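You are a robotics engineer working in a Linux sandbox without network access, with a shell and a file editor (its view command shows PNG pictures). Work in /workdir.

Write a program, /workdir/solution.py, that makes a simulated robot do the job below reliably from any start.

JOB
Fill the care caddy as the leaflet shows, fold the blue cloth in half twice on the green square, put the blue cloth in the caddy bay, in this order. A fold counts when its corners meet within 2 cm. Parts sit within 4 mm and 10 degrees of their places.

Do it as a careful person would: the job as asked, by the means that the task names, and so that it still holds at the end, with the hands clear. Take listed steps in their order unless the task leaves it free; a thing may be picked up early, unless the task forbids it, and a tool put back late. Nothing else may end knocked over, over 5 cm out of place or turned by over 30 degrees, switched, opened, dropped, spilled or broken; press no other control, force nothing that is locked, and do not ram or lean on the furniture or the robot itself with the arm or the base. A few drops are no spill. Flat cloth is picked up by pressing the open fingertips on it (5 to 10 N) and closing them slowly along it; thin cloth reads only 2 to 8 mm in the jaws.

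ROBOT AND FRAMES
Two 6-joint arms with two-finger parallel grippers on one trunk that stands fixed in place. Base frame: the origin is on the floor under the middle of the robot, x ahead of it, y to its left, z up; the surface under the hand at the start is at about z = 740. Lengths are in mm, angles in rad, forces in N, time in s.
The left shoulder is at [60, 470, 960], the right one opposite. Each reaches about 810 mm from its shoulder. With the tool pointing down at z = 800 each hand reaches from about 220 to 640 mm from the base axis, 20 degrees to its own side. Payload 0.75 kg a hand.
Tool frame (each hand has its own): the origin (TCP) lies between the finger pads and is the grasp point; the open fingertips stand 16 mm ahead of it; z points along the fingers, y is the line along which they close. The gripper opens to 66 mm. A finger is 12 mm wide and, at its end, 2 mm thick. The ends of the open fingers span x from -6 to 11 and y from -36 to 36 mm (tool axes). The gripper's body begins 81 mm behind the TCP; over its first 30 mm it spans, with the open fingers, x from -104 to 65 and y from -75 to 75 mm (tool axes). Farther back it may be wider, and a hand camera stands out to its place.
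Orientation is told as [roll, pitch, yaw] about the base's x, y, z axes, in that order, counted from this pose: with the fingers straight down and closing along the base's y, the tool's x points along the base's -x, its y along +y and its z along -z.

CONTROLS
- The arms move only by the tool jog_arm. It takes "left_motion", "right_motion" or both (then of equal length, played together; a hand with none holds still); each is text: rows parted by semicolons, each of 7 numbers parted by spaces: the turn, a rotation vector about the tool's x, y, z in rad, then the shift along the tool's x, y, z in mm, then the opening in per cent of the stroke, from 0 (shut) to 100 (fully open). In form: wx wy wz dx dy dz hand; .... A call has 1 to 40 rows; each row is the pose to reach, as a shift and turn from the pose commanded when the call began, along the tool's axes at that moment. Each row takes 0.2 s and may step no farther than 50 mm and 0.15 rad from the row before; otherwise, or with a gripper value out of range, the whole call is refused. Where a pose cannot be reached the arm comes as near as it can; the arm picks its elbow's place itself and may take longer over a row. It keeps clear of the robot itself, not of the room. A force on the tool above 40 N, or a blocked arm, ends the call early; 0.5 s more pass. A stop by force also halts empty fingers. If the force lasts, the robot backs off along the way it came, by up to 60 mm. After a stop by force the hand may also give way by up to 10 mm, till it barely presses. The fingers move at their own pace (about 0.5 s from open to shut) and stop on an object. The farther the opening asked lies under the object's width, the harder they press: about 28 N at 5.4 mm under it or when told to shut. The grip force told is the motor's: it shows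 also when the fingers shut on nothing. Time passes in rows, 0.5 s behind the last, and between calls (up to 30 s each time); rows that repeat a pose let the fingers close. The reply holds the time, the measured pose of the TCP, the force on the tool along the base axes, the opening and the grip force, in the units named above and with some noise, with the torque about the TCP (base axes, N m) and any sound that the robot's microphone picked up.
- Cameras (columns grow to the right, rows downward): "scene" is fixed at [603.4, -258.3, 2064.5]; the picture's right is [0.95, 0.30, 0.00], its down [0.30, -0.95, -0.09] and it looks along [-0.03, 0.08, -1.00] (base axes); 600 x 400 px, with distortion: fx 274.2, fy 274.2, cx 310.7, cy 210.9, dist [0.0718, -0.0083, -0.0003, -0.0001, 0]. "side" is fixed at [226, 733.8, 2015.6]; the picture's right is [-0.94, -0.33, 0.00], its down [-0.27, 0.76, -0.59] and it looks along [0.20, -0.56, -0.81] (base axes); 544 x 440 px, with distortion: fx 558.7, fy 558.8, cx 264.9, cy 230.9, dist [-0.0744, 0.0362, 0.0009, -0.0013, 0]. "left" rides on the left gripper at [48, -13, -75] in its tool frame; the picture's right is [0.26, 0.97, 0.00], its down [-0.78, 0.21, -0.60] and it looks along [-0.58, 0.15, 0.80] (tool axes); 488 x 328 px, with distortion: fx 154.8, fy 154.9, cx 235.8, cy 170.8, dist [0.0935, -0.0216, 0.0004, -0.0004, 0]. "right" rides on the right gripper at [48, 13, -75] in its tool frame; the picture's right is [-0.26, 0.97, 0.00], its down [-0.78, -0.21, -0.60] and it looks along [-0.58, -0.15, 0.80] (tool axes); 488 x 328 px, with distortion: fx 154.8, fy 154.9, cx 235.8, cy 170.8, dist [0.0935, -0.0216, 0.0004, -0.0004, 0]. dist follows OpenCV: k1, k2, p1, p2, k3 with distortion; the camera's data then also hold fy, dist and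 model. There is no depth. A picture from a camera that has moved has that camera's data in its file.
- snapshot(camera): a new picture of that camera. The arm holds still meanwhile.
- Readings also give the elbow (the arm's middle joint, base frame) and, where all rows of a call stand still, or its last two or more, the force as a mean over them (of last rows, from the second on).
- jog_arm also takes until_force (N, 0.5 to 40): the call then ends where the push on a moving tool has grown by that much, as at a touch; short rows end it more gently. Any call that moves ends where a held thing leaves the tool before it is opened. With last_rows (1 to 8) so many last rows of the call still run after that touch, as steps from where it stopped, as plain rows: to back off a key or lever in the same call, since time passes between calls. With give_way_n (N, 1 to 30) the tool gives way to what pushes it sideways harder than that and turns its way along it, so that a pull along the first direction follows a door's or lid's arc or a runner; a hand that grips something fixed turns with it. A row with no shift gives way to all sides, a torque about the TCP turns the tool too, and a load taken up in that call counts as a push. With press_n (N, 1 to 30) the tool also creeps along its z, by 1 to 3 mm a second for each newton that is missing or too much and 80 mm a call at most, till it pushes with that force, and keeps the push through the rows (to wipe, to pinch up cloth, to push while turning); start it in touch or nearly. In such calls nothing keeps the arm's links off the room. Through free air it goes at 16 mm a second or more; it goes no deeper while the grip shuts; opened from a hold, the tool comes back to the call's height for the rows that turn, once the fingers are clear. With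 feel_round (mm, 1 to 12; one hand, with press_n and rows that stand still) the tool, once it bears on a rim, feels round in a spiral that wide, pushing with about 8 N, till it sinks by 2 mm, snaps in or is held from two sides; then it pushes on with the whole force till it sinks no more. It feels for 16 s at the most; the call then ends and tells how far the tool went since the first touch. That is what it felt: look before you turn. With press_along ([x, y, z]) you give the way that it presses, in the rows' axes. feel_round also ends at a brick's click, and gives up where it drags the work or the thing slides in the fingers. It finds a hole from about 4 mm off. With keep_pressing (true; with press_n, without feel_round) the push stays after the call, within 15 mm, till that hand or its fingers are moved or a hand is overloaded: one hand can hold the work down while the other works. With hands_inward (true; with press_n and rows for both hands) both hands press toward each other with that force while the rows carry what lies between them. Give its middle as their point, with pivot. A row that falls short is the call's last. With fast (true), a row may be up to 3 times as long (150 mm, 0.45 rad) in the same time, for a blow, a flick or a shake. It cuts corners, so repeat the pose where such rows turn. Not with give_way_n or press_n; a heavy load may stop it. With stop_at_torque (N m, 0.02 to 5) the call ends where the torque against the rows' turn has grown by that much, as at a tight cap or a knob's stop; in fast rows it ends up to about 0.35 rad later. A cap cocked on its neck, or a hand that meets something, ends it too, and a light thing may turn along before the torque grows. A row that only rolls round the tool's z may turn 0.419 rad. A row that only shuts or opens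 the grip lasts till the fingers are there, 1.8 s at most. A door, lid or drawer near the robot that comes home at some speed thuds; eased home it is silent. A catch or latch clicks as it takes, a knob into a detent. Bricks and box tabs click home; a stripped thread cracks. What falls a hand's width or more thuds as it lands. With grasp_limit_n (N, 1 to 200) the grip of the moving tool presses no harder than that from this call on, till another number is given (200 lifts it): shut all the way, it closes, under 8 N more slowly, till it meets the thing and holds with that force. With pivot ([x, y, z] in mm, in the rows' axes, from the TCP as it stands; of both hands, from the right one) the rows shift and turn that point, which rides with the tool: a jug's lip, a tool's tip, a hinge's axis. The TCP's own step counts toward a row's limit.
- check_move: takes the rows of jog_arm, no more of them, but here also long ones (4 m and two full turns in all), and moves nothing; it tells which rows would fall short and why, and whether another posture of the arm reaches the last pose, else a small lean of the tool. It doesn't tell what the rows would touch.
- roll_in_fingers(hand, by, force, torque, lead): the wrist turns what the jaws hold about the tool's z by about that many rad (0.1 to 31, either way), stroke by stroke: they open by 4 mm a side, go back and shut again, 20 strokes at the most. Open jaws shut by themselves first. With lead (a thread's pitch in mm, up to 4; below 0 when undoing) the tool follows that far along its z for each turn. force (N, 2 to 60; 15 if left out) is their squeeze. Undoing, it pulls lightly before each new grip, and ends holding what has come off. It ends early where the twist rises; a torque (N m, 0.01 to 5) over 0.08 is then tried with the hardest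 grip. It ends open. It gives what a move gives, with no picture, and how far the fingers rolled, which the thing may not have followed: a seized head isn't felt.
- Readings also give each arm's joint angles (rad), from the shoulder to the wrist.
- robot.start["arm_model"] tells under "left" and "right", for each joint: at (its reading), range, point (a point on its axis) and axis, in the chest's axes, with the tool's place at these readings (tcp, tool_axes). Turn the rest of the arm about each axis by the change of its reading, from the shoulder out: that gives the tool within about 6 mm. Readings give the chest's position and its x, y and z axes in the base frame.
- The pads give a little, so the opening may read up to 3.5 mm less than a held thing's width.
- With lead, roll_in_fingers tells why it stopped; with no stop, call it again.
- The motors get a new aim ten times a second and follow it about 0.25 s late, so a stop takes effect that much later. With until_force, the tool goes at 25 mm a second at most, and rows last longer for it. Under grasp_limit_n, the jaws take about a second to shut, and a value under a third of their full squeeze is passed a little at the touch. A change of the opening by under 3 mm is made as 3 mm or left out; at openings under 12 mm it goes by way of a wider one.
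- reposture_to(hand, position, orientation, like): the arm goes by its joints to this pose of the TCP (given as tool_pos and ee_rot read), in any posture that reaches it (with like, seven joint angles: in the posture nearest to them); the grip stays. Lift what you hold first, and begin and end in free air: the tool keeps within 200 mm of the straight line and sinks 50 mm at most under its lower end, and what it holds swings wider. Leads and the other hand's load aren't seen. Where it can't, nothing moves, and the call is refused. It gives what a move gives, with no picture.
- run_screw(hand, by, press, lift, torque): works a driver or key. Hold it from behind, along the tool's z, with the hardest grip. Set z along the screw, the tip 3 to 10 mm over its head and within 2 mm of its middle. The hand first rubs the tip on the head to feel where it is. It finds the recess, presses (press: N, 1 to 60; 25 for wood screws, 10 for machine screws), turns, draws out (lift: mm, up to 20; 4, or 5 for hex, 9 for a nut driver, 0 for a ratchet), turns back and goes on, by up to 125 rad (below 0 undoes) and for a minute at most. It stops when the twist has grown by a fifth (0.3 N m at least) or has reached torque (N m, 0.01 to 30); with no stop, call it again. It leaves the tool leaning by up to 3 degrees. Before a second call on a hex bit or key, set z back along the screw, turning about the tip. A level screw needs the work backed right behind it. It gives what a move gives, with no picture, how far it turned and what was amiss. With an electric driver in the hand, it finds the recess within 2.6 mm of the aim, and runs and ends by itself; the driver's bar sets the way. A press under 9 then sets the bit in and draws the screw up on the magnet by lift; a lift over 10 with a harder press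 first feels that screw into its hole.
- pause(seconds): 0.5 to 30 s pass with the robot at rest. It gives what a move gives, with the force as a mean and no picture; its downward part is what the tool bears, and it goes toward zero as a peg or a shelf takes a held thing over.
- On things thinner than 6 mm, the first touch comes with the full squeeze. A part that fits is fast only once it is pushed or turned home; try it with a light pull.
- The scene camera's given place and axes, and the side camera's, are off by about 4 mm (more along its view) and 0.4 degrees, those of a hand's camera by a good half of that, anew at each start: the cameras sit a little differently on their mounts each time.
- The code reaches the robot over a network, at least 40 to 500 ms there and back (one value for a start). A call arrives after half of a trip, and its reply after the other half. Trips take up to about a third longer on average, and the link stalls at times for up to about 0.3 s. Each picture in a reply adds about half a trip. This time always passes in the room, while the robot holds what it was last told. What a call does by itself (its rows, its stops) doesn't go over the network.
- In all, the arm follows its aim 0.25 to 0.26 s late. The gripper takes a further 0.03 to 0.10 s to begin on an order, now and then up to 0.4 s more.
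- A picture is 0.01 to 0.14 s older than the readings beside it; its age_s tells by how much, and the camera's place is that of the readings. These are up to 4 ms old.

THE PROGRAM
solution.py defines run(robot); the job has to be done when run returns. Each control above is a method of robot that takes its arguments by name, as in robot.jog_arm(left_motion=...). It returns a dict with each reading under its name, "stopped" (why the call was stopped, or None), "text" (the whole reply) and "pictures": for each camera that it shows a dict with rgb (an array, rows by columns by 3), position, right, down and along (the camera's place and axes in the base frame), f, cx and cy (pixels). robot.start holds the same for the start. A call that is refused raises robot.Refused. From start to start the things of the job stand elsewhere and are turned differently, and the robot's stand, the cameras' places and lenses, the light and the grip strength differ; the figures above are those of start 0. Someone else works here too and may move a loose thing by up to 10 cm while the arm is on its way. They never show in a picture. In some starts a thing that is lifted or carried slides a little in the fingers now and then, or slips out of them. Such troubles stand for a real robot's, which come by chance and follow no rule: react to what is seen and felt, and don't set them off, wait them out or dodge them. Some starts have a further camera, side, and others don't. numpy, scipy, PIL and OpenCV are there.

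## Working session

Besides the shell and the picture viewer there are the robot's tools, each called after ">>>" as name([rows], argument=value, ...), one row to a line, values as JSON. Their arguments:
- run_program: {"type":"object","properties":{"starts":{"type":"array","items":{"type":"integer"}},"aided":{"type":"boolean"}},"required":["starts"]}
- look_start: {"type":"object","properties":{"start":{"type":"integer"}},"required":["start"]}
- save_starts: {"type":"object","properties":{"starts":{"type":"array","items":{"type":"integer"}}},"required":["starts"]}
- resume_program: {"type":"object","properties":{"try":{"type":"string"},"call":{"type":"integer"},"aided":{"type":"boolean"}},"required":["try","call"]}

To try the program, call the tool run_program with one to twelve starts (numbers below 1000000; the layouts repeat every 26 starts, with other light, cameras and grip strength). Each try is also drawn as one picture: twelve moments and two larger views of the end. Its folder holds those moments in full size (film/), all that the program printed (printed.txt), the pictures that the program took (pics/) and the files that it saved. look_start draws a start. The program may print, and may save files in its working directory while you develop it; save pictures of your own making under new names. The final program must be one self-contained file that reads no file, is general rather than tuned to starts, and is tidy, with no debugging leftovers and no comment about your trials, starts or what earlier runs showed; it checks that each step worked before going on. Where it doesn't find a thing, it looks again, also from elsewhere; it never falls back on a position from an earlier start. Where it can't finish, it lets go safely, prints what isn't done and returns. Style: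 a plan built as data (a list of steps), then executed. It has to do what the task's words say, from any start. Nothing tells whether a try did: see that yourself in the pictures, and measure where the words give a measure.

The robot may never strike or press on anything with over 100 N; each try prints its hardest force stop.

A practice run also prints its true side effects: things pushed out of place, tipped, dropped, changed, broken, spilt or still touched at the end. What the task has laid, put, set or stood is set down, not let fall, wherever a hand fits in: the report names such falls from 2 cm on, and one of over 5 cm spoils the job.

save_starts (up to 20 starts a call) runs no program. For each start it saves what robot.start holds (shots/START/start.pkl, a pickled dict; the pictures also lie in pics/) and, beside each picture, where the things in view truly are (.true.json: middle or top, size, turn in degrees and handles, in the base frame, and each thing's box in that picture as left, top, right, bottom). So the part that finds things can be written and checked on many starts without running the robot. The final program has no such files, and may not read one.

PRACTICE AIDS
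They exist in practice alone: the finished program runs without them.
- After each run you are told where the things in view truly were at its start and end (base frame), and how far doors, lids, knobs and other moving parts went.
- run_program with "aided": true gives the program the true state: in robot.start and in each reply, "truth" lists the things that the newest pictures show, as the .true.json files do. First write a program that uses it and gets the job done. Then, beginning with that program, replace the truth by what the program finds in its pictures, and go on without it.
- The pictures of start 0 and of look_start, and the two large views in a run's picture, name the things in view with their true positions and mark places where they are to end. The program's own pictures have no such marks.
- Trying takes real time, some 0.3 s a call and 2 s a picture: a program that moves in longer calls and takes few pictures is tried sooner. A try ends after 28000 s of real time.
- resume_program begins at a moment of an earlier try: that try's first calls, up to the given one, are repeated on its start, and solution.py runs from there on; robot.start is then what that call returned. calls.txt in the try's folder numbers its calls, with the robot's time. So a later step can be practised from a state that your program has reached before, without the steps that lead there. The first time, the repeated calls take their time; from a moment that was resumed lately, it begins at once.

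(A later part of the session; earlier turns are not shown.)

```bash
cd /workdir; ls; ls src dev exp runs; wc -l src/*.py; cat build.py; cat dev/wrap.py; cat dev/replay.py
```

```text
build.py
cal.pkl
dev
exp
lib.py
model16.pkl
model2.pkl
mont.py
pics
runs
shots
solution.py
src
start0
summ.py
t1.py
t10.py
t11.py
t12.py
t2.py
t3.py
t4.py
t5.py
t6.py
t7.py
t8.py
t9.py
t_cam.py
v
dev:
__pycache__
kin.py
replay.py
t_cam.py
wrap.py

exp:
model.py

runs:
003_start0
004_start0
004_start1
004_start2
004_start6
005_start1
006_start16
006_start2
006_start7

src:
00_head.py
10_geometry.py
20_arm.py
25_gripper.py
30_picture.py
40_calibration.py
   23 src/00_head.py
   72 src/10_geometry.py
  168 src/20_arm.py
    9 src/25_gripper.py
  147 src/30_picture.py
  210 src/40_calibration.py
  629 total
"""build.py [exp.py]: write lib.py (all of src) and solution.py (src, plus dev wrapper and experiment if given)."""
import sys,glob
src=''.join(open(f).read() for f in sorted(glob.glob('/workdir/src/*.py'))).rstrip()+'\n'
open('/workdir/lib.py','w').write(src)
if len(sys.argv)>1:
    src+='\n\n'+open('/workdir/dev/wrap.py').read()+'\n\n'+open(sys.argv[1]).read()+'\n\nrun=recorded(run)\n'
open('/workdir/solution.py','w').write(src)
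import pickle, time, sys, traceback
np.set_printoptions(linewidth=200,suppress=True,precision=2)
class Rec:
    def __init__(s,robot): s._r=robot; s.start=robot.start; s.Refused=robot.Refused; s.log=[]; s.truth={t['name']:t for t in robot.start.get('truth',[])}
    def __reduce__(s): return (dict,())
    def __getattr__(s,n):
        if n.startswith('_'): raise AttributeError(n)
        def call(**kw):
            r=getattr(s._r,n)(**kw); s.log.append((n,kw,r))
            for t in r.get('truth',[]) or []: s.truth[t['name']]=t
            extra=[l for l in r['text'].split('\n') if not l.startswith(('left_','right_','chest','clock','left joints','right joints','taken'))]
            if extra or r['stopped']: print('   [%d]'%len(s.log),r['stopped'],extra)
            return r
        return call
def recorded(f):
    def g(robot):
        r=Rec(robot); t=time.time()
        try: f(r)
        except Exception: traceback.print_exc(file=sys.stdout)
        finally: pickle.dump((r.start,r.log),open('log.pkl','wb')); print('wall %.0f cpu %.0f'%(time.time()-t,time.process_time()))
    return g
import pickle
class Done(BaseException): pass
class Replay:
    class Refused(Exception): pass
    def __init__(s,run):
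        s.start,s.log=pickle.load(open(f'/workdir/runs/{run}/log.pkl','rb')); s.i=0; s.truth={t['name']:t for t in s.start.get('truth',[])}
    def __reduce__(s): return (dict,())
    def __getattr__(s,n):
        if n.startswith('_'): raise AttributeError(n)
        def call(**kw):
            if s.i>=len(s.log): raise Done()
            m,k,r=s.log[s.i]; s.i+=1
            if m!=n: print('replay diverged at',s.i,m,n); raise Done()
            for t in r.get('truth',[]) or []: s.truth[t['name']]=t
            return r
        return call
```

```bash
cd /workdir; cat src/00_head.py src/10_geometry.py src/20_arm.py src/25_gripper.py
```

```text
"""Fill the care caddy, fold the blue cloth twice on the green square and lay it in the caddy's bay.

Lengths are in mm and poses are 4 x 4 matrices in the base frame, unless a name says otherwise.
"""
import itertools
from dataclasses import dataclass, field

import cv2
import numpy as np
from scipy import ndimage
from scipy.optimize import least_squares
from scipy.spatial.transform import Rotation

TABLE = 740.0                     # height of the table top
DECK = TABLE + 20                 # height of the caddy's top face
FLOOR = TABLE + 4                 # height of the floor of its bay and pockets
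UP = np.array([0.0, 0.0, 1.0])


class Trouble(Exception):
    """A step did not work out."""


# ---------------------------------------------------------------- geometry

def turn(vector):
    return cv2.Rodrigues(np.asarray(vector, float))[0]


def turn_vector(matrix):
    return Rotation.from_matrix(matrix[:3, :3]).as_rotvec()


def pose(point=(0, 0, 0), axes=None):
    result = np.eye(4)
    result[:3, 3] = point
    if axes is not None:
        result[:3, :3] = axes
    return result


def flat_pose(x, y, yaw, z=TABLE):
    return pose([x, y, z], turn([0, 0, yaw]))


def inverse(frame):
    return pose(-frame[:3, :3].T @ frame[:3, 3], frame[:3, :3].T)


def apply(frame, points):
    return np.asarray(points, float) @ frame[:3, :3].T + frame[:3, 3]


def shifted(frame, shift):
    return pose(frame[:3, 3] + shift, frame[:3, :3])


def blend(first, second, share):
    axes = turn(share * turn_vector(second[:3, :3] @ first[:3, :3].T)) @ first[:3, :3]
    return pose(first[:3, 3] + share * (second[:3, 3] - first[:3, 3]), axes)


def unit(vectors):
    vectors = np.asarray(vectors, float)
    return vectors / np.maximum(np.linalg.norm(vectors, axis=-1, keepdims=True), 1e-9)


def norm(vector):
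    return float(np.linalg.norm(vector))


def bearing(vector):
    """Direction of a vector seen from above, in degrees."""
    return float(np.degrees(np.arctan2(vector[1], vector[0])))


def level(degrees):
    """The horizontal unit vector with that bearing."""
    return np.array([np.cos(np.radians(degrees)), np.sin(np.radians(degrees)), 0.0])


def circle(count):
    angles = np.arange(count) * 2 * np.pi / count
    return np.c_[np.cos(angles), np.sin(angles), np.zeros(count)]


FINGERS_DOWN = np.diag([-1.0, 1.0, -1.0])


def tool_pose(point, heading, tilt=0.0, spin=0.0):
    """Fingers down, then leaning by tilt towards the heading and spun about themselves (degrees)."""
    axes = Rotation.from_euler("ZYZ", [heading, -tilt, spin], degrees=True).as_matrix()
    return pose(point, axes @ FINGERS_DOWN)


# ---------------------------------------------------------------- arms

UPPER_ARM, FOREARM, HAND = 305.85, 300.0, 199.7
UPPER_ARM_RISE = 1.3748           # elevation of the upper arm at joint reading zero
STROKE = 66.0                     # opening of the gripper
JOINTS = [0, 1, 3, 4, 5, 6]       # the robot lists a seventh joint that does not move
FRICTION_LAG = np.radians([0.15, 0.7, 0.55, 0.2, 0.15, 0.25])
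MAX_ROWS = 40


class Arm:
    """One arm: its kinematics, the errors of its readings, and its motions in true coordinates."""

    def __init__(self, robot, name):
        self.robot, self.name = robot, name
        self.sign = 1 if name == "right" else -1
        model = robot.start["arm_model"][name]
        self.shoulder = np.round(robot.start["chest position"], -1) + model["point"][1]
        self.limits = np.array(model["range"])[JOINTS]
        self.errors = np.zeros(15)      # joint offsets, shift of the base, shift and turn of the camera
        self.opening = STROKE
        self.take_readings(robot.start)
        self.command = self.reading
        self.mount = inverse(self.reading) @ camera_pose(robot.start["pictures"][name])

    def take_readings(self, reply):
        axes = Rotation.from_euler("xyz", reply[f"{self.name}_ee_rot"]).as_matrix() @ FINGERS_DOWN
        self.reading = pose(reply[f"{self.name}_tool_pos"], axes)
        self.joints = np.array(reply[f"{self.name}_joint angles"])[JOINTS]
        self.width = reply[f"{self.name}_gripper_width"]
        self.force = np.array(reply[f"{self.name}_contact_force"])
        self.reply = reply

    def forward(self, joints):
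        """The pose of the tool of a faultless arm at these joint angles."""
        sign = self.sign
        axes = turn([0, 0, sign * joints[0]])
        wrist = self.shoulder + axes @ turn([0, joints[1] - UPPER_ARM_RISE, 0])[:, 0] * UPPER_ARM
        axes = axes @ turn([0, joints[1] + joints[2] - np.pi / 2, 0])
        wrist = wrist + axes[:, 0] * FOREARM
        axes = axes @ turn([sign * joints[3], 0, 0]) @ turn([0, joints[4] + np.pi / 2, 0])
        axes = axes @ turn([0, 0, sign * joints[5]])
        return pose(wrist + axes[:, 2] * HAND, axes)

    def backward(self, tool):
        """The joint angles of a faultless arm for this pose, stretched out if it is too far."""
        wrist = tool[:3, 3] - HAND * tool[:3, 2] - self.shoulder
        heading = np.arctan2(wrist[1], wrist[0])
        span = np.clip(norm(wrist), 60, UPPER_ARM + FOREARM - 1)
        rise = np.arctan2(wrist[2], np.hypot(wrist[0], wrist[1]))
        upper = rise + np.arccos((UPPER_ARM ** 2 + span ** 2 - FOREARM ** 2) / (2 * UPPER_ARM * span))
        fore = rise - np.arccos((FOREARM ** 2 + span ** 2 - UPPER_ARM ** 2) / (2 * FOREARM * span))
        axes = turn([0, 0, heading]) @ turn([0, -fore, 0])
        along, side, above = axes.T @ tool[:3, 2]
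        roll, pitch = np.arctan2(side, -above), np.arccos(np.clip(along, -1, 1))
        if abs(roll) > np.pi / 2:
            roll, pitch = roll - np.pi * np.sign(roll), -pitch
        rest = (axes @ turn([roll, 0, 0]) @ turn([0, pitch + np.pi / 2, 0])).T @ tool[:3, 0]
        shoulder = UPPER_ARM_RISE - upper
        return np.array([self.sign * heading, shoulder, np.pi / 2 - shoulder - fore,
                         self.sign * roll, pitch, self.sign * np.arctan2(rest[1], rest[0])])

    def true_pose(self, joints, errors=None):
        errors = self.errors if errors is None else errors
        return shifted(self.forward(joints + errors[:6]), errors[6:9])

    def corrected(self, reading, joints, errors=None):
        """Where the tool truly is when it is read at this pose."""
        return self.true_pose(joints, errors) @ inverse(self.forward(joints)) @ reading

    def true_mount(self, errors=None):
        errors = self.errors if errors is None else errors
        return pose(self.mount[:3, 3] + errors[9:12], turn(errors[12:15]) @ self.mount[:3, :3])

    def joints_for(self, tool):
        """The joint readings at which the tool truly has this pose."""
        return self.backward(shifted(tool, -self.errors[6:9])) - self.errors[:6]

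    @property
    def tool(self):
        return self.corrected(self.reading, self.joints)

    def heading_to(self, point):
        return bearing(np.asarray(point)[:2] - self.shoulder[:2])

    def slack(self, tool):
        """How far this pose is inside the arm's comfortable range (mm, or as much at the joints)."""
        joints = self.joints_for(tool)
        span = norm(tool[:3, 3] - HAND * tool[:3, 2] - self.shoulder - self.errors[6:9])
        room = min(np.min(joints - self.limits[:, 0]), np.min(self.limits[:, 1] - joints)) - 0.1
        wrist = min(joints[4] - 0.25, 1.25 - abs(joints[3]))
        return min(592 - span, 150 * min(room, wrist))

    def jog(self, path, openings=None, **options):
        """Send the arm through these joint readings, one for each row."""
        openings = [self.opening] * len(path) if openings is None else list(openings)
        for first in range(0, len(path), MAX_ROWS):
            rows, back = [], inverse(self.command)
            for joints, opening in zip(path[first:first + MAX_ROWS], openings[first:]):
                goal = self.forward(joints)
                step = back @ goal
                rows.append(" ".join(f"{v:.4f}" for v in
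                                     (*turn_vector(step), *step[:3, 3], 100 * opening / STROKE)))
            self.take_readings(self.robot.jog_arm(**{f"{self.name}_motion": ";".join(rows)}, **options))
            self.opening = opening
            self.track_command(goal, pressing=bool(options.keys() & {"press_n", "give_way_n"}))
            if self.reply["stopped"]:
                break
        return self.reply

    def track_command(self, goal, pressing):
        """Rows count from the robot's own aim, which it does not tell and changes at stops."""
        if pressing or self.reply["stopped"] or "out of reach" in self.reply["text"]:
            self.command = self.reading
        else:
            self.command = goal

    def aim(self):
        return self.backward(self.command)

    def resync(self):
        """In free air the aim cannot lie much farther from the readings than friction allows."""
        self.command = self.forward(self.joints + np.clip(self.aim() - self.joints,
                                                          -2 * FRICTION_LAG, 2 * FRICTION_LAG))

    def follow(self, way, speed, **options):
        """Move along way(0..1), which gives joint readings, easing in and out."""
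        start = self.aim()
        samples = [self.forward(way(s)) for s in np.linspace(0, 1, 25)]
        length = max(max(norm(b[:3, 3] - a[:3, 3]) / min(speed * 0.2, 46),
                         norm(turn_vector(b @ inverse(a))) / 0.135) for a, b in zip(samples, samples[1:])) * 24
        count = int(np.ceil(length)) + 3
        pace = np.minimum(np.minimum(np.arange(1, count + 1), np.arange(count, 0, -1)) / 2.5, 1)
        lag = np.clip((way(1) - way(0.9)) / np.radians(0.1), -1, 1) * FRICTION_LAG
        path = [way(s) + (1 - s) * (start - way(0)) + s * lag for s in np.cumsum(pace) / pace.sum()]
        return self.jog(path, **options)

    def swing(self, tool, speed=230):
        """Go to a pose by the shortest way of the joints."""
        start, goal = self.joints, self.joints_for(tool)
        self.follow(lambda s: start + s * (goal - start), speed)
        self.resync()
        return self.reply

    def line(self, tool, speed=150, **options):
        """Go to a pose along a straight line."""
        start = self.tool
        return self.follow(lambda s: self.joints_for(blend(start, tool, s)), speed, **options)

    def settle(self, tool, across=0.7, height=3.0, tries=8):
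        """Work off what friction leaves between the tool and this pose."""
        goal = self.joints_for(tool)
        for _ in range(tries):
            miss = tool[:3, 3] - self.tool[:3, 3]
            if norm(miss[:2]) < across and abs(miss[2]) < height:
                break
            aim = self.aim() + 0.8 * (goal - self.backward(self.reading))
            self.jog([aim])
        return norm((tool[:3, 3] - self.tool[:3, 3])[:2])

    def set_opening(self, opening, rows=1, **options):
        openings = np.linspace(self.opening, opening, rows + 1)[1:]
        return self.jog([self.aim()] * rows, openings, **options)

    def look(self):
        return Picture(self.robot.snapshot(camera=self.name)["pictures"][self.name], self)


def finger_mask(picture):
    mask = np.zeros(picture.size, np.uint8)
    for poly in ([(0,122),(195,116),(195,135),(110,300),(70,328),(0,328)],[(280,150),(295,142),(380,198),(488,212),(488,328),(320,328)]):
        poly=np.array(poly,np.int32)
        if picture.arm.name=='right': poly[:,0]=471-poly[:,0]; poly[poly[:,0]==471,0]=488
        cv2.fillPoly(mask,[poly],255)
    return mask
```

```bash
cd /workdir; cat src/30_picture.py src/40_calibration.py
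```

```text
# ---------------------------------------------------------------- pictures

def camera_pose(data):
    u, _, vt = np.linalg.svd(np.array([data["right"], data["down"], data["along"]], float).T)
    return pose(data["position"], u @ vt)


class Picture:
    """A white-balanced picture with its camera; one from a hand follows that arm's calibration."""

    def __init__(self, data, arm=None):
        self.focal = np.array([data["f"], data.get("fy", data["f"])], float)
        self.centre = np.array([data["cx"], data["cy"]], float) - 0.5
        self.dist = np.array(data.get("dist", np.zeros(5)), float)
        self.camera = camera_pose(data)
        self.arm = arm
        self.size = data["rgb"].shape[:2]
        self.hidden = np.zeros(self.size, np.uint8)
        if arm:
            self.reading, self.joints, self.width = self.camera @ inverse(arm.mount), arm.joints, arm.width
            self.update()
        self.rgb = self.balanced(data["rgb"].astype(np.float32))

    def update(self):
        self.tool = self.arm.corrected(self.reading, self.joints)
        self.camera = self.tool @ self.arm.true_mount()
        self.hidden = finger_mask(self)

    def balanced(self, rgb):
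        """Scale the channels so that the light grey things in view come out neutral, near 1."""
        pixels = rgb[self.hidden == 0][::5]
        bright, dim = pixels.max(1), pixels.min(1)
        grey = (bright - dim < 0.25 * bright) & (bright < 253)
        if grey.sum() < 200:
            return rgb / max(np.percentile(bright, 90), 60)
        light = pixels[grey & (dim >= np.percentile(dim[grey], 60))]
        white = np.median(light, 0)
        return rgb / (white / white.mean() * max(np.percentile(dim, 92), 120)).astype(np.float32)

    def pixels(self, points, camera=None):
        local = apply(inverse(self.camera if camera is None else camera), points)
        flat = local[..., :2] / np.maximum(local[..., 2:], 1e-3)
        x, y = flat[..., 0], flat[..., 1]
        k1, k2, p1, p2, k3 = self.dist
        r2 = np.minimum(x * x + y * y, 3.6)
        gain = 1 + r2 * (k1 + r2 * (k2 + r2 * k3))
        bent = np.stack([x * gain + 2 * p1 * x * y + p2 * (r2 + 2 * x * x),
                         y * gain + p1 * (r2 + 2 * y * y) + 2 * p2 * x * y], -1)
        return np.clip(bent * self.focal + self.centre, -5000, 5000)

    def rays(self, pixels):
        flat = (np.asarray(pixels, float).reshape(-1, 2) - self.centre) / self.focal
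        flat = cv2.undistortPointsIter(flat[:, None], np.eye(3), self.dist, None, None, (3, 30, 1e-9))[:, 0]
        return unit(np.c_[flat, np.ones(len(flat))] @ self.camera[:3, :3].T)

    def on_plane(self, pixels, z):
        rays, eye = self.rays(pixels), self.camera[:3, 3]
        return eye + rays * (z - eye[2]) / np.minimum(rays[:, 2:], -1e-3)

    def sample(self, layer, pixels, outside=0.0):
        flat = pixels.reshape(-1, 2).astype(np.float32)
        count = len(flat)
        flat = np.resize(flat, (count // 1024 + 1, 1024, 2))
        values = cv2.remap(layer, flat, None, cv2.INTER_LINEAR, borderValue=(outside,) * 4)
        return values.reshape(-1, *layer.shape[2:])[:count].reshape(pixels.shape[:-1] + layer.shape[2:])

    def shows(self, pixels):
        return self.sample(self.hidden, pixels, 255) == 0

    def find_edges(self, edges, reach):
        """Look across each expected edge for the place where its colour signal falls off."""
        at = self.pixels(edges.points)
        along = self.pixels(edges.points + 0.1 * edges.tangents) - at
        across = unit(np.c_[-along[:, 1], along[:, 0]])
        across *= np.sign(np.sum(across * (self.pixels(edges.points + 0.1 * edges.normals) - at), 1))[:, None]
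        steps = np.arange(-reach - 1.5, reach + 1.51, 0.25)
        probes = at[:, None] + across[:, None] * steps[:, None]
        signal = np.einsum("nsc,nc->ns", self.sample(self.rgb, probes), edges.colours)
        fall = ndimage.gaussian_filter1d(signal[:, :-8] - signal[:, 8:], 1.5, axis=1)
        steps, rows = steps[4:-4], np.arange(len(at))
        peaks = np.zeros(fall.shape, bool)
        peaks[:, 1:-1] = (fall[:, 1:-1] >= fall[:, :-2]) & (fall[:, 1:-1] > fall[:, 2:])
        best = np.argmax(fall * peaks * np.exp(-0.5 * (steps / reach) ** 2), 1).clip(1, len(steps) - 2)
        before, peak, after = (fall[rows, best + k] for k in (-1, 0, 1))
        offset = steps[best] + 0.25 * np.clip(0.5 * (before - after) / np.minimum(before - 2 * peak + after, -1e-6), -1, 1)
        visible = self.shows(probes[:, ::3]).all(1)
        return EdgeHits(at + across * offset[:, None], across, visible, visible & peaks[rows, best] & (peak > 0.035))


@dataclass
class Edges:
    """Points on expected edges; the signal colours @ rgb is higher behind the normal than ahead of it."""
    points: np.ndarray
    tangents: np.ndarray
    normals: np.ndarray
    colours: np.ndarray

    @staticmethod
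    def of(points, tangents, normals, colour):
        shape = np.shape(points)
        return Edges(*(np.broadcast_to(np.asarray(a, float), shape) for a in (points, tangents, normals, colour)))

    @staticmethod
    def join(parts):
        return Edges(*(np.vstack(arrays) for arrays in zip(*(vars(part).values() for part in parts))))

    def moved(self, frame):
        axes = frame[:3, :3].T
        return Edges(apply(frame, self.points), self.tangents @ axes, self.normals @ axes, self.colours)

    def only(self, chosen):
        return Edges(*(array[chosen] for array in vars(self).values()))


@dataclass
class EdgeHits:
    pixels: np.ndarray
    across: np.ndarray
    visible: np.ndarray
    found: np.ndarray

    def misses(self, pixels):
        return np.sum((pixels - self.pixels) * self.across, 1)[self.found]


SIGNALS = {                       # weights of red, green and blue that make a colour stand out from grey
    "red": (1.0, -0.6, -0.4), "yellow": (0.5, 0.5, -1.0), "purple": (0.6, -1.1, 0.5),
    "orange": (1.0, 0.0, -1.0), "green": (-1.0, 1.3, -0.3), "blue": (-0.6, -0.4, 1.0),
    "dark": (-0.33, -0.34, -0.33), "light": (0.33, 0.34, 0.33),
}


def rim(centre, radius, colour, count=24):
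    around = circle(count)
    return Edges.of(np.asarray(centre) + radius * around, np.cross(UP, around), around, SIGNALS[colour])


def rectangle(half_x, half_y, colour, spacing):
    sides = []
    for normal, depth, half in (((1, 0, 0), half_x, half_y), ((-1, 0, 0), half_x, half_y),
                                ((0, 1, 0), half_y, half_x), ((0, -1, 0), half_y, half_x)):
        tangent = np.cross(UP, normal)
        places = np.arange(-half + spacing / 2, half, spacing)[:, None]
        sides.append(Edges.of(depth * np.array(normal) + places * tangent, tangent, normal, SIGNALS[colour]))
    return Edges.join(sides)


# ---------------------------------------------------------------- caddy, green square and calibration

CADDY_HALF = (95.0, 150.0)        # in the caddy's frame the bay lies towards -y, the pockets towards +y
HOLES = {"tub": (45.0, 117.8, 23.5), "bottle": (-45.0, 117.8, 17.25),           # x, y, radius
         "red": (60.0, 61.2, 11.25), "yellow": (0.0, 61.2, 11.25), "purple": (-60.0, 61.2, 11.25)}
RING_COLOURS = ("red", "yellow", "purple")
RING_RADIUS = 16.0
BAY_CENTRE, BAY_HALF = np.array([0.0, -55.0, 0.0]), 90.0
SQUARE_HALF = 300.0
SQUARE_EDGES = rectangle(SQUARE_HALF, SQUARE_HALF, "green", 15)


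def caddy_edges(caddy, eye):
    """The caddy's edges in its own frame, without those whose near wall would blur them."""
    parts = []
    for name, (x, y, radius) in HOLES.items():
        if name in RING_COLOURS:
            hole = rim((x, y, 0), radius, name)
            parts += [rim((x, y, 0), RING_RADIUS, name),
                      Edges(hole.points, hole.tangents, -hole.normals, hole.colours)]
        else:
            parts.append(rim((x, y, 0), radius, "dark", 32))
    outline = rectangle(*CADDY_HALF, "dark", 10)
    facing = np.sum((apply(inverse(caddy), eye) - outline.points) * outline.normals, 1) > 0
    return Edges.join(parts + [outline.only(~facing)])


def table_grid(x_range, y_range, step, z):
    x, y = np.meshgrid(np.arange(*x_range, step), np.arange(*y_range, step), indexing="ij")
    return np.stack([x, y, np.full(x.shape, z)], -1)


def find_caddy(picture):
    """The caddy's pose from its three coloured rings, with a score, as this picture alone shows it."""
    step = 2.0
    grid = table_grid((200, 900), (-300, 550), step, DECK)
    pixels = picture.pixels(grid)
    rgb = picture.sample(picture.rgb, pixels) * picture.shows(pixels)[..., None]
    distance = np.hypot(*np.mgrid[-12:13, -12:13]) * step
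    on, inside, outside = (np.float32(m / m.sum()) for m in
                           (abs(distance - 13.6) < 2.6, distance < 7, abs(distance - 22) < 2.5))
    dark = np.clip((0.85 - cv2.filter2D(rgb.min(2), -1, outside)) * 4, 0, 1)
    peaks = {}
    for colour in RING_COLOURS:
        signal = (rgb @ np.float32(SIGNALS[colour])).clip(0)
        ring, core, surround = (cv2.filter2D(signal, -1, kernel) for kernel in (on, inside, outside))
        score = (ring - np.maximum(core, surround)) * dark
        found = np.argwhere((score == ndimage.maximum_filter(score, 9)) & (score > 0.015))
        peaks[colour] = sorted(((score[i, j], *grid[i, j]) for i, j in found), reverse=True)[:6]
    best = 0.0, None
    for triple in itertools.product(*peaks.values()):
        scores, (red, yellow, purple) = np.array(triple)[:, 0], np.array(triple)[:, 1:]
        score = np.prod(scores) ** (1 / 3)
        if 95 < norm(red - purple) < 150 and norm(yellow - (red + purple) / 2) < 6 and score > best[0]:
            yaw = np.radians(bearing(red - purple))
            centre = yellow - turn([0, 0, yaw]) @ [*HOLES["yellow"][:2], 0]
            best = score, (flat_pose(*centre[:2], yaw, DECK), picture.pixels(np.array([red, yellow, purple])))
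    return best


def find_square(pictures):
    """The green square's pose: where a square of its size covers most green and is rimmed by least."""
    step = 5.0
    grid = table_grid((0, 1200), (-1300, 200), step, TABLE)
    green = np.zeros(grid.shape[:2], np.float32)
    for picture in pictures:
        pixels = picture.pixels(grid)
        rgb = picture.sample(picture.rgb, pixels)
        seen = picture.shows(pixels) & (rgb.max(2) > 0.3) & (rgb @ SIGNALS["blue"] < 0.15)
        green += np.where(rgb @ SIGNALS["green"] > 0.18 * rgb.max(2), 1, -1) * seen
    offsets = np.stack(np.mgrid[-88:89, -88:89], -1) * step
    best = 0.0, None
    for yaw in np.radians(np.arange(-44, 45, 2)):
        kernel = np.float32(np.abs(offsets @ turn([0, 0, yaw])[:2, :2]).max(2) < SQUARE_HALF)
        score = cv2.filter2D(green, -1, kernel / kernel.sum(), borderType=cv2.BORDER_CONSTANT)
        if score.max() > best[0]:
            best = score.max(), flat_pose(*grid.reshape(-1, 3)[score.argmax(), :2], yaw)
    return best[1] if best[0] > 0.4 else None


ERROR_SCALE = np.r_[np.radians([2, 1, 1, 5, 3, 3]), 5, 5, 1.0, 2.5, 2.5, 2.5, np.radians([0.25] * 3)]


class Calibration:
    """Finds the errors of both arms' readings together with the places of the caddy and the square."""

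    def __init__(self, arms, caddy, square):
        self.arms, self.guesses = arms, (caddy, square)
        self.pictures, self.rings = [], {}
        self.values = np.zeros(15 * len(arms) + 6)

    def unpack(self, values):
        errors = {arm: values[15 * k:15 * k + 15] * ERROR_SCALE for k, arm in enumerate(self.arms)}
        marks = [guess @ flat_pose(15 * x, 15 * y, 0.04 * yaw, 0)
                 for guess, (x, y, yaw) in zip(self.guesses, values[-6:].reshape(2, 3))]
        return errors, marks

    def add(self, picture):
        """Take in a picture; its rings, where they show, give the first rough correction."""
        self.pictures.append(picture)
        score, found = find_caddy(picture)
        if score > 0.06 and norm(found[0][:3, 3] - self.guesses[0][:3, 3]) < 120:
            self.rings[picture] = found[1]
            centres = [[*HOLES[colour][:2], 0] for colour in RING_COLOURS]
            self.solve([(p, 0, centres, lambda at, seen=seen: (at - seen).ravel())
                        for p, seen in self.rings.items()], 1.0)

    def refine(self, reaches=(6, 4, 3, 2, 1.5)):
        """Fit the edges of the caddy and the square; returns the share of visible edge points that fit."""
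        for reach in reaches:
            terms, visible = [], 0
            for picture in self.pictures:
                caddy, square = self.unpack(self.values)[1]
                for index, mark, edges in ((0, caddy, caddy_edges(caddy, picture.camera[:3, 3])),
                                           (1, square, SQUARE_EDGES)):
                    edges = edges.only(np.linalg.norm(apply(mark, edges.points) - picture.camera[:3, 3], axis=1) < 650)
                    if len(edges.points):
                        hits = picture.find_edges(edges.moved(mark), reach * (1 + 2 * index * (reach > 3)))
                        terms.append((picture, index, edges.points, hits.misses))
                        visible += hits.visible.sum()
            misses = self.solve(terms, reach / 4)
        return np.sum(np.abs(misses) < 0.7) / max(visible, 1)

    def solve(self, terms, tolerance):
        def misses(values):
            errors, marks = self.unpack(values)
            cameras = {p: p.arm.corrected(p.reading, p.joints, errors[p.arm]) @ p.arm.true_mount(errors[p.arm])
                       for p in {term[0] for term in terms}}
            return np.concatenate([measure(picture.pixels(apply(marks[index], points), cameras[picture]))
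                                   for picture, index, points, measure in terms])

        for _ in range(3):
            miss = misses(self.values)
            slopes = np.array([misses(self.values + 1e-3 * step) - miss for step in np.eye(len(self.values))]).T / 1e-3
            weights = 1 / (1 + (miss / (tolerance + np.median(np.abs(miss)))) ** 2)
            normal = slopes.T @ (weights[:, None] * slopes) + np.eye(len(self.values))
            self.values = self.values - np.linalg.solve(normal, slopes.T @ (weights * miss) + self.values)
        errors, (self.caddy, self.square) = self.unpack(self.values)
        for arm in self.arms:
            arm.errors = errors[arm]
        for picture in self.pictures:
            picture.update()
        return misses(self.values)


TRAVEL = TABLE + 170              # at this height of the tool everything on the table is passed over


def viewpoints(arm, target, count, heights=(TRAVEL, TRAVEL + 60), farthest=420):
    """Poses, as unlike as can be, from which the hand's camera sees the target past the fingers."""
    options = []
    for swing, tilt, spin, gaze, height in itertools.product(
            (-25, 0, 25), (-20, -5, 10, 25, 40), range(-90, 91, 30), (10, 30), heights):
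        tool = tool_pose((0, 0, 0), arm.heading_to(target) + swing, tilt, spin)
        sight = tool[:3, :3] @ turn([0, -np.radians(gaze), 0])[:, 2]
        eye = apply(tool, arm.mount[:3, 3])
        distance = (target[2] - height - eye[2]) / min(sight[2], -0.01)
        tool = shifted(tool, target - distance * sight - eye)
        if distance < farthest and tool[0, 3] < 600 and arm.slack(tool) > 5:
            options.append((arm.joints_for(tool) * [4, 2, 2, 2, 1.5, 1], tool))
    chosen = sorted(options, key=lambda option: abs(option[0][3]) + abs(option[0][5]))[:1]
    while 0 < len(chosen) < min(count, len(options)):
        chosen.append(max(options, key=lambda option: min(norm(option[0] - c[0]) for c in chosen)))
    return [tool for _, tool in sorted(chosen, key=lambda option: option[0][5])]


def park(arm):
    """Lift the hand and take it aside, out of the other's way."""
    rise(arm)
    heading = 0 if arm.name == "left" else -25
    arm.swing(tool_pose(arm.shoulder + 290 * level(heading) + [0, 0, 40], heading))


def rise(arm, height=TRAVEL):
    tool = arm.tool
    if tool[2, 3] < height - 15:
        arm.line(shifted(tool, [0, 0, height - tool[2, 3]]))


def calibrate(robot, left, right):
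    """Look at the caddy and the square from many sides until the arms' errors are known."""
    pictures = [Picture(data, {"left": left, "right": right}.get(name))
                for name, data in robot.start["pictures"].items()]
    park(right)
    caddy = square = None
    for y in (200, 50, 350, -50, None):
        score, found = max(map(find_caddy, pictures), key=lambda result: result[0])
        caddy = found[0] if score > 0.08 else None
        square = find_square(pictures)
        if y is None or (caddy is not None and square is not None):
            break
        left.swing(tool_pose([380, y, TRAVEL + 70], -20))
        pictures += [left.look(), right.look(), Picture(robot.snapshot(camera="scene")["pictures"]["scene"])]
    if caddy is None or square is None:
        raise Trouble("the caddy or the green square is not to be seen")
    calibration = Calibration((left, right), caddy, square)
    holes = apply(caddy, [0, 80, 0])
    corners = sorted(apply(square, [(x, y, 0) for x in (-240, 240) for y in (-240, 240)]),
                     key=lambda corner: corner[0])[:2]
    for arm, targets in ((left, [(holes, 7)]), (right, [(holes, 4)] + [(corner, 3) for corner in corners])):
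        for target, count in targets:
            for tool in viewpoints(arm, target, count, farthest=480):
                arm.swing(tool)
                calibration.add(arm.look())
        park(arm)
    share = calibration.refine()
    print(f"calibrated on {len(calibration.pictures)} pictures; {share:.0%} of the edges fit")
    return calibration
```

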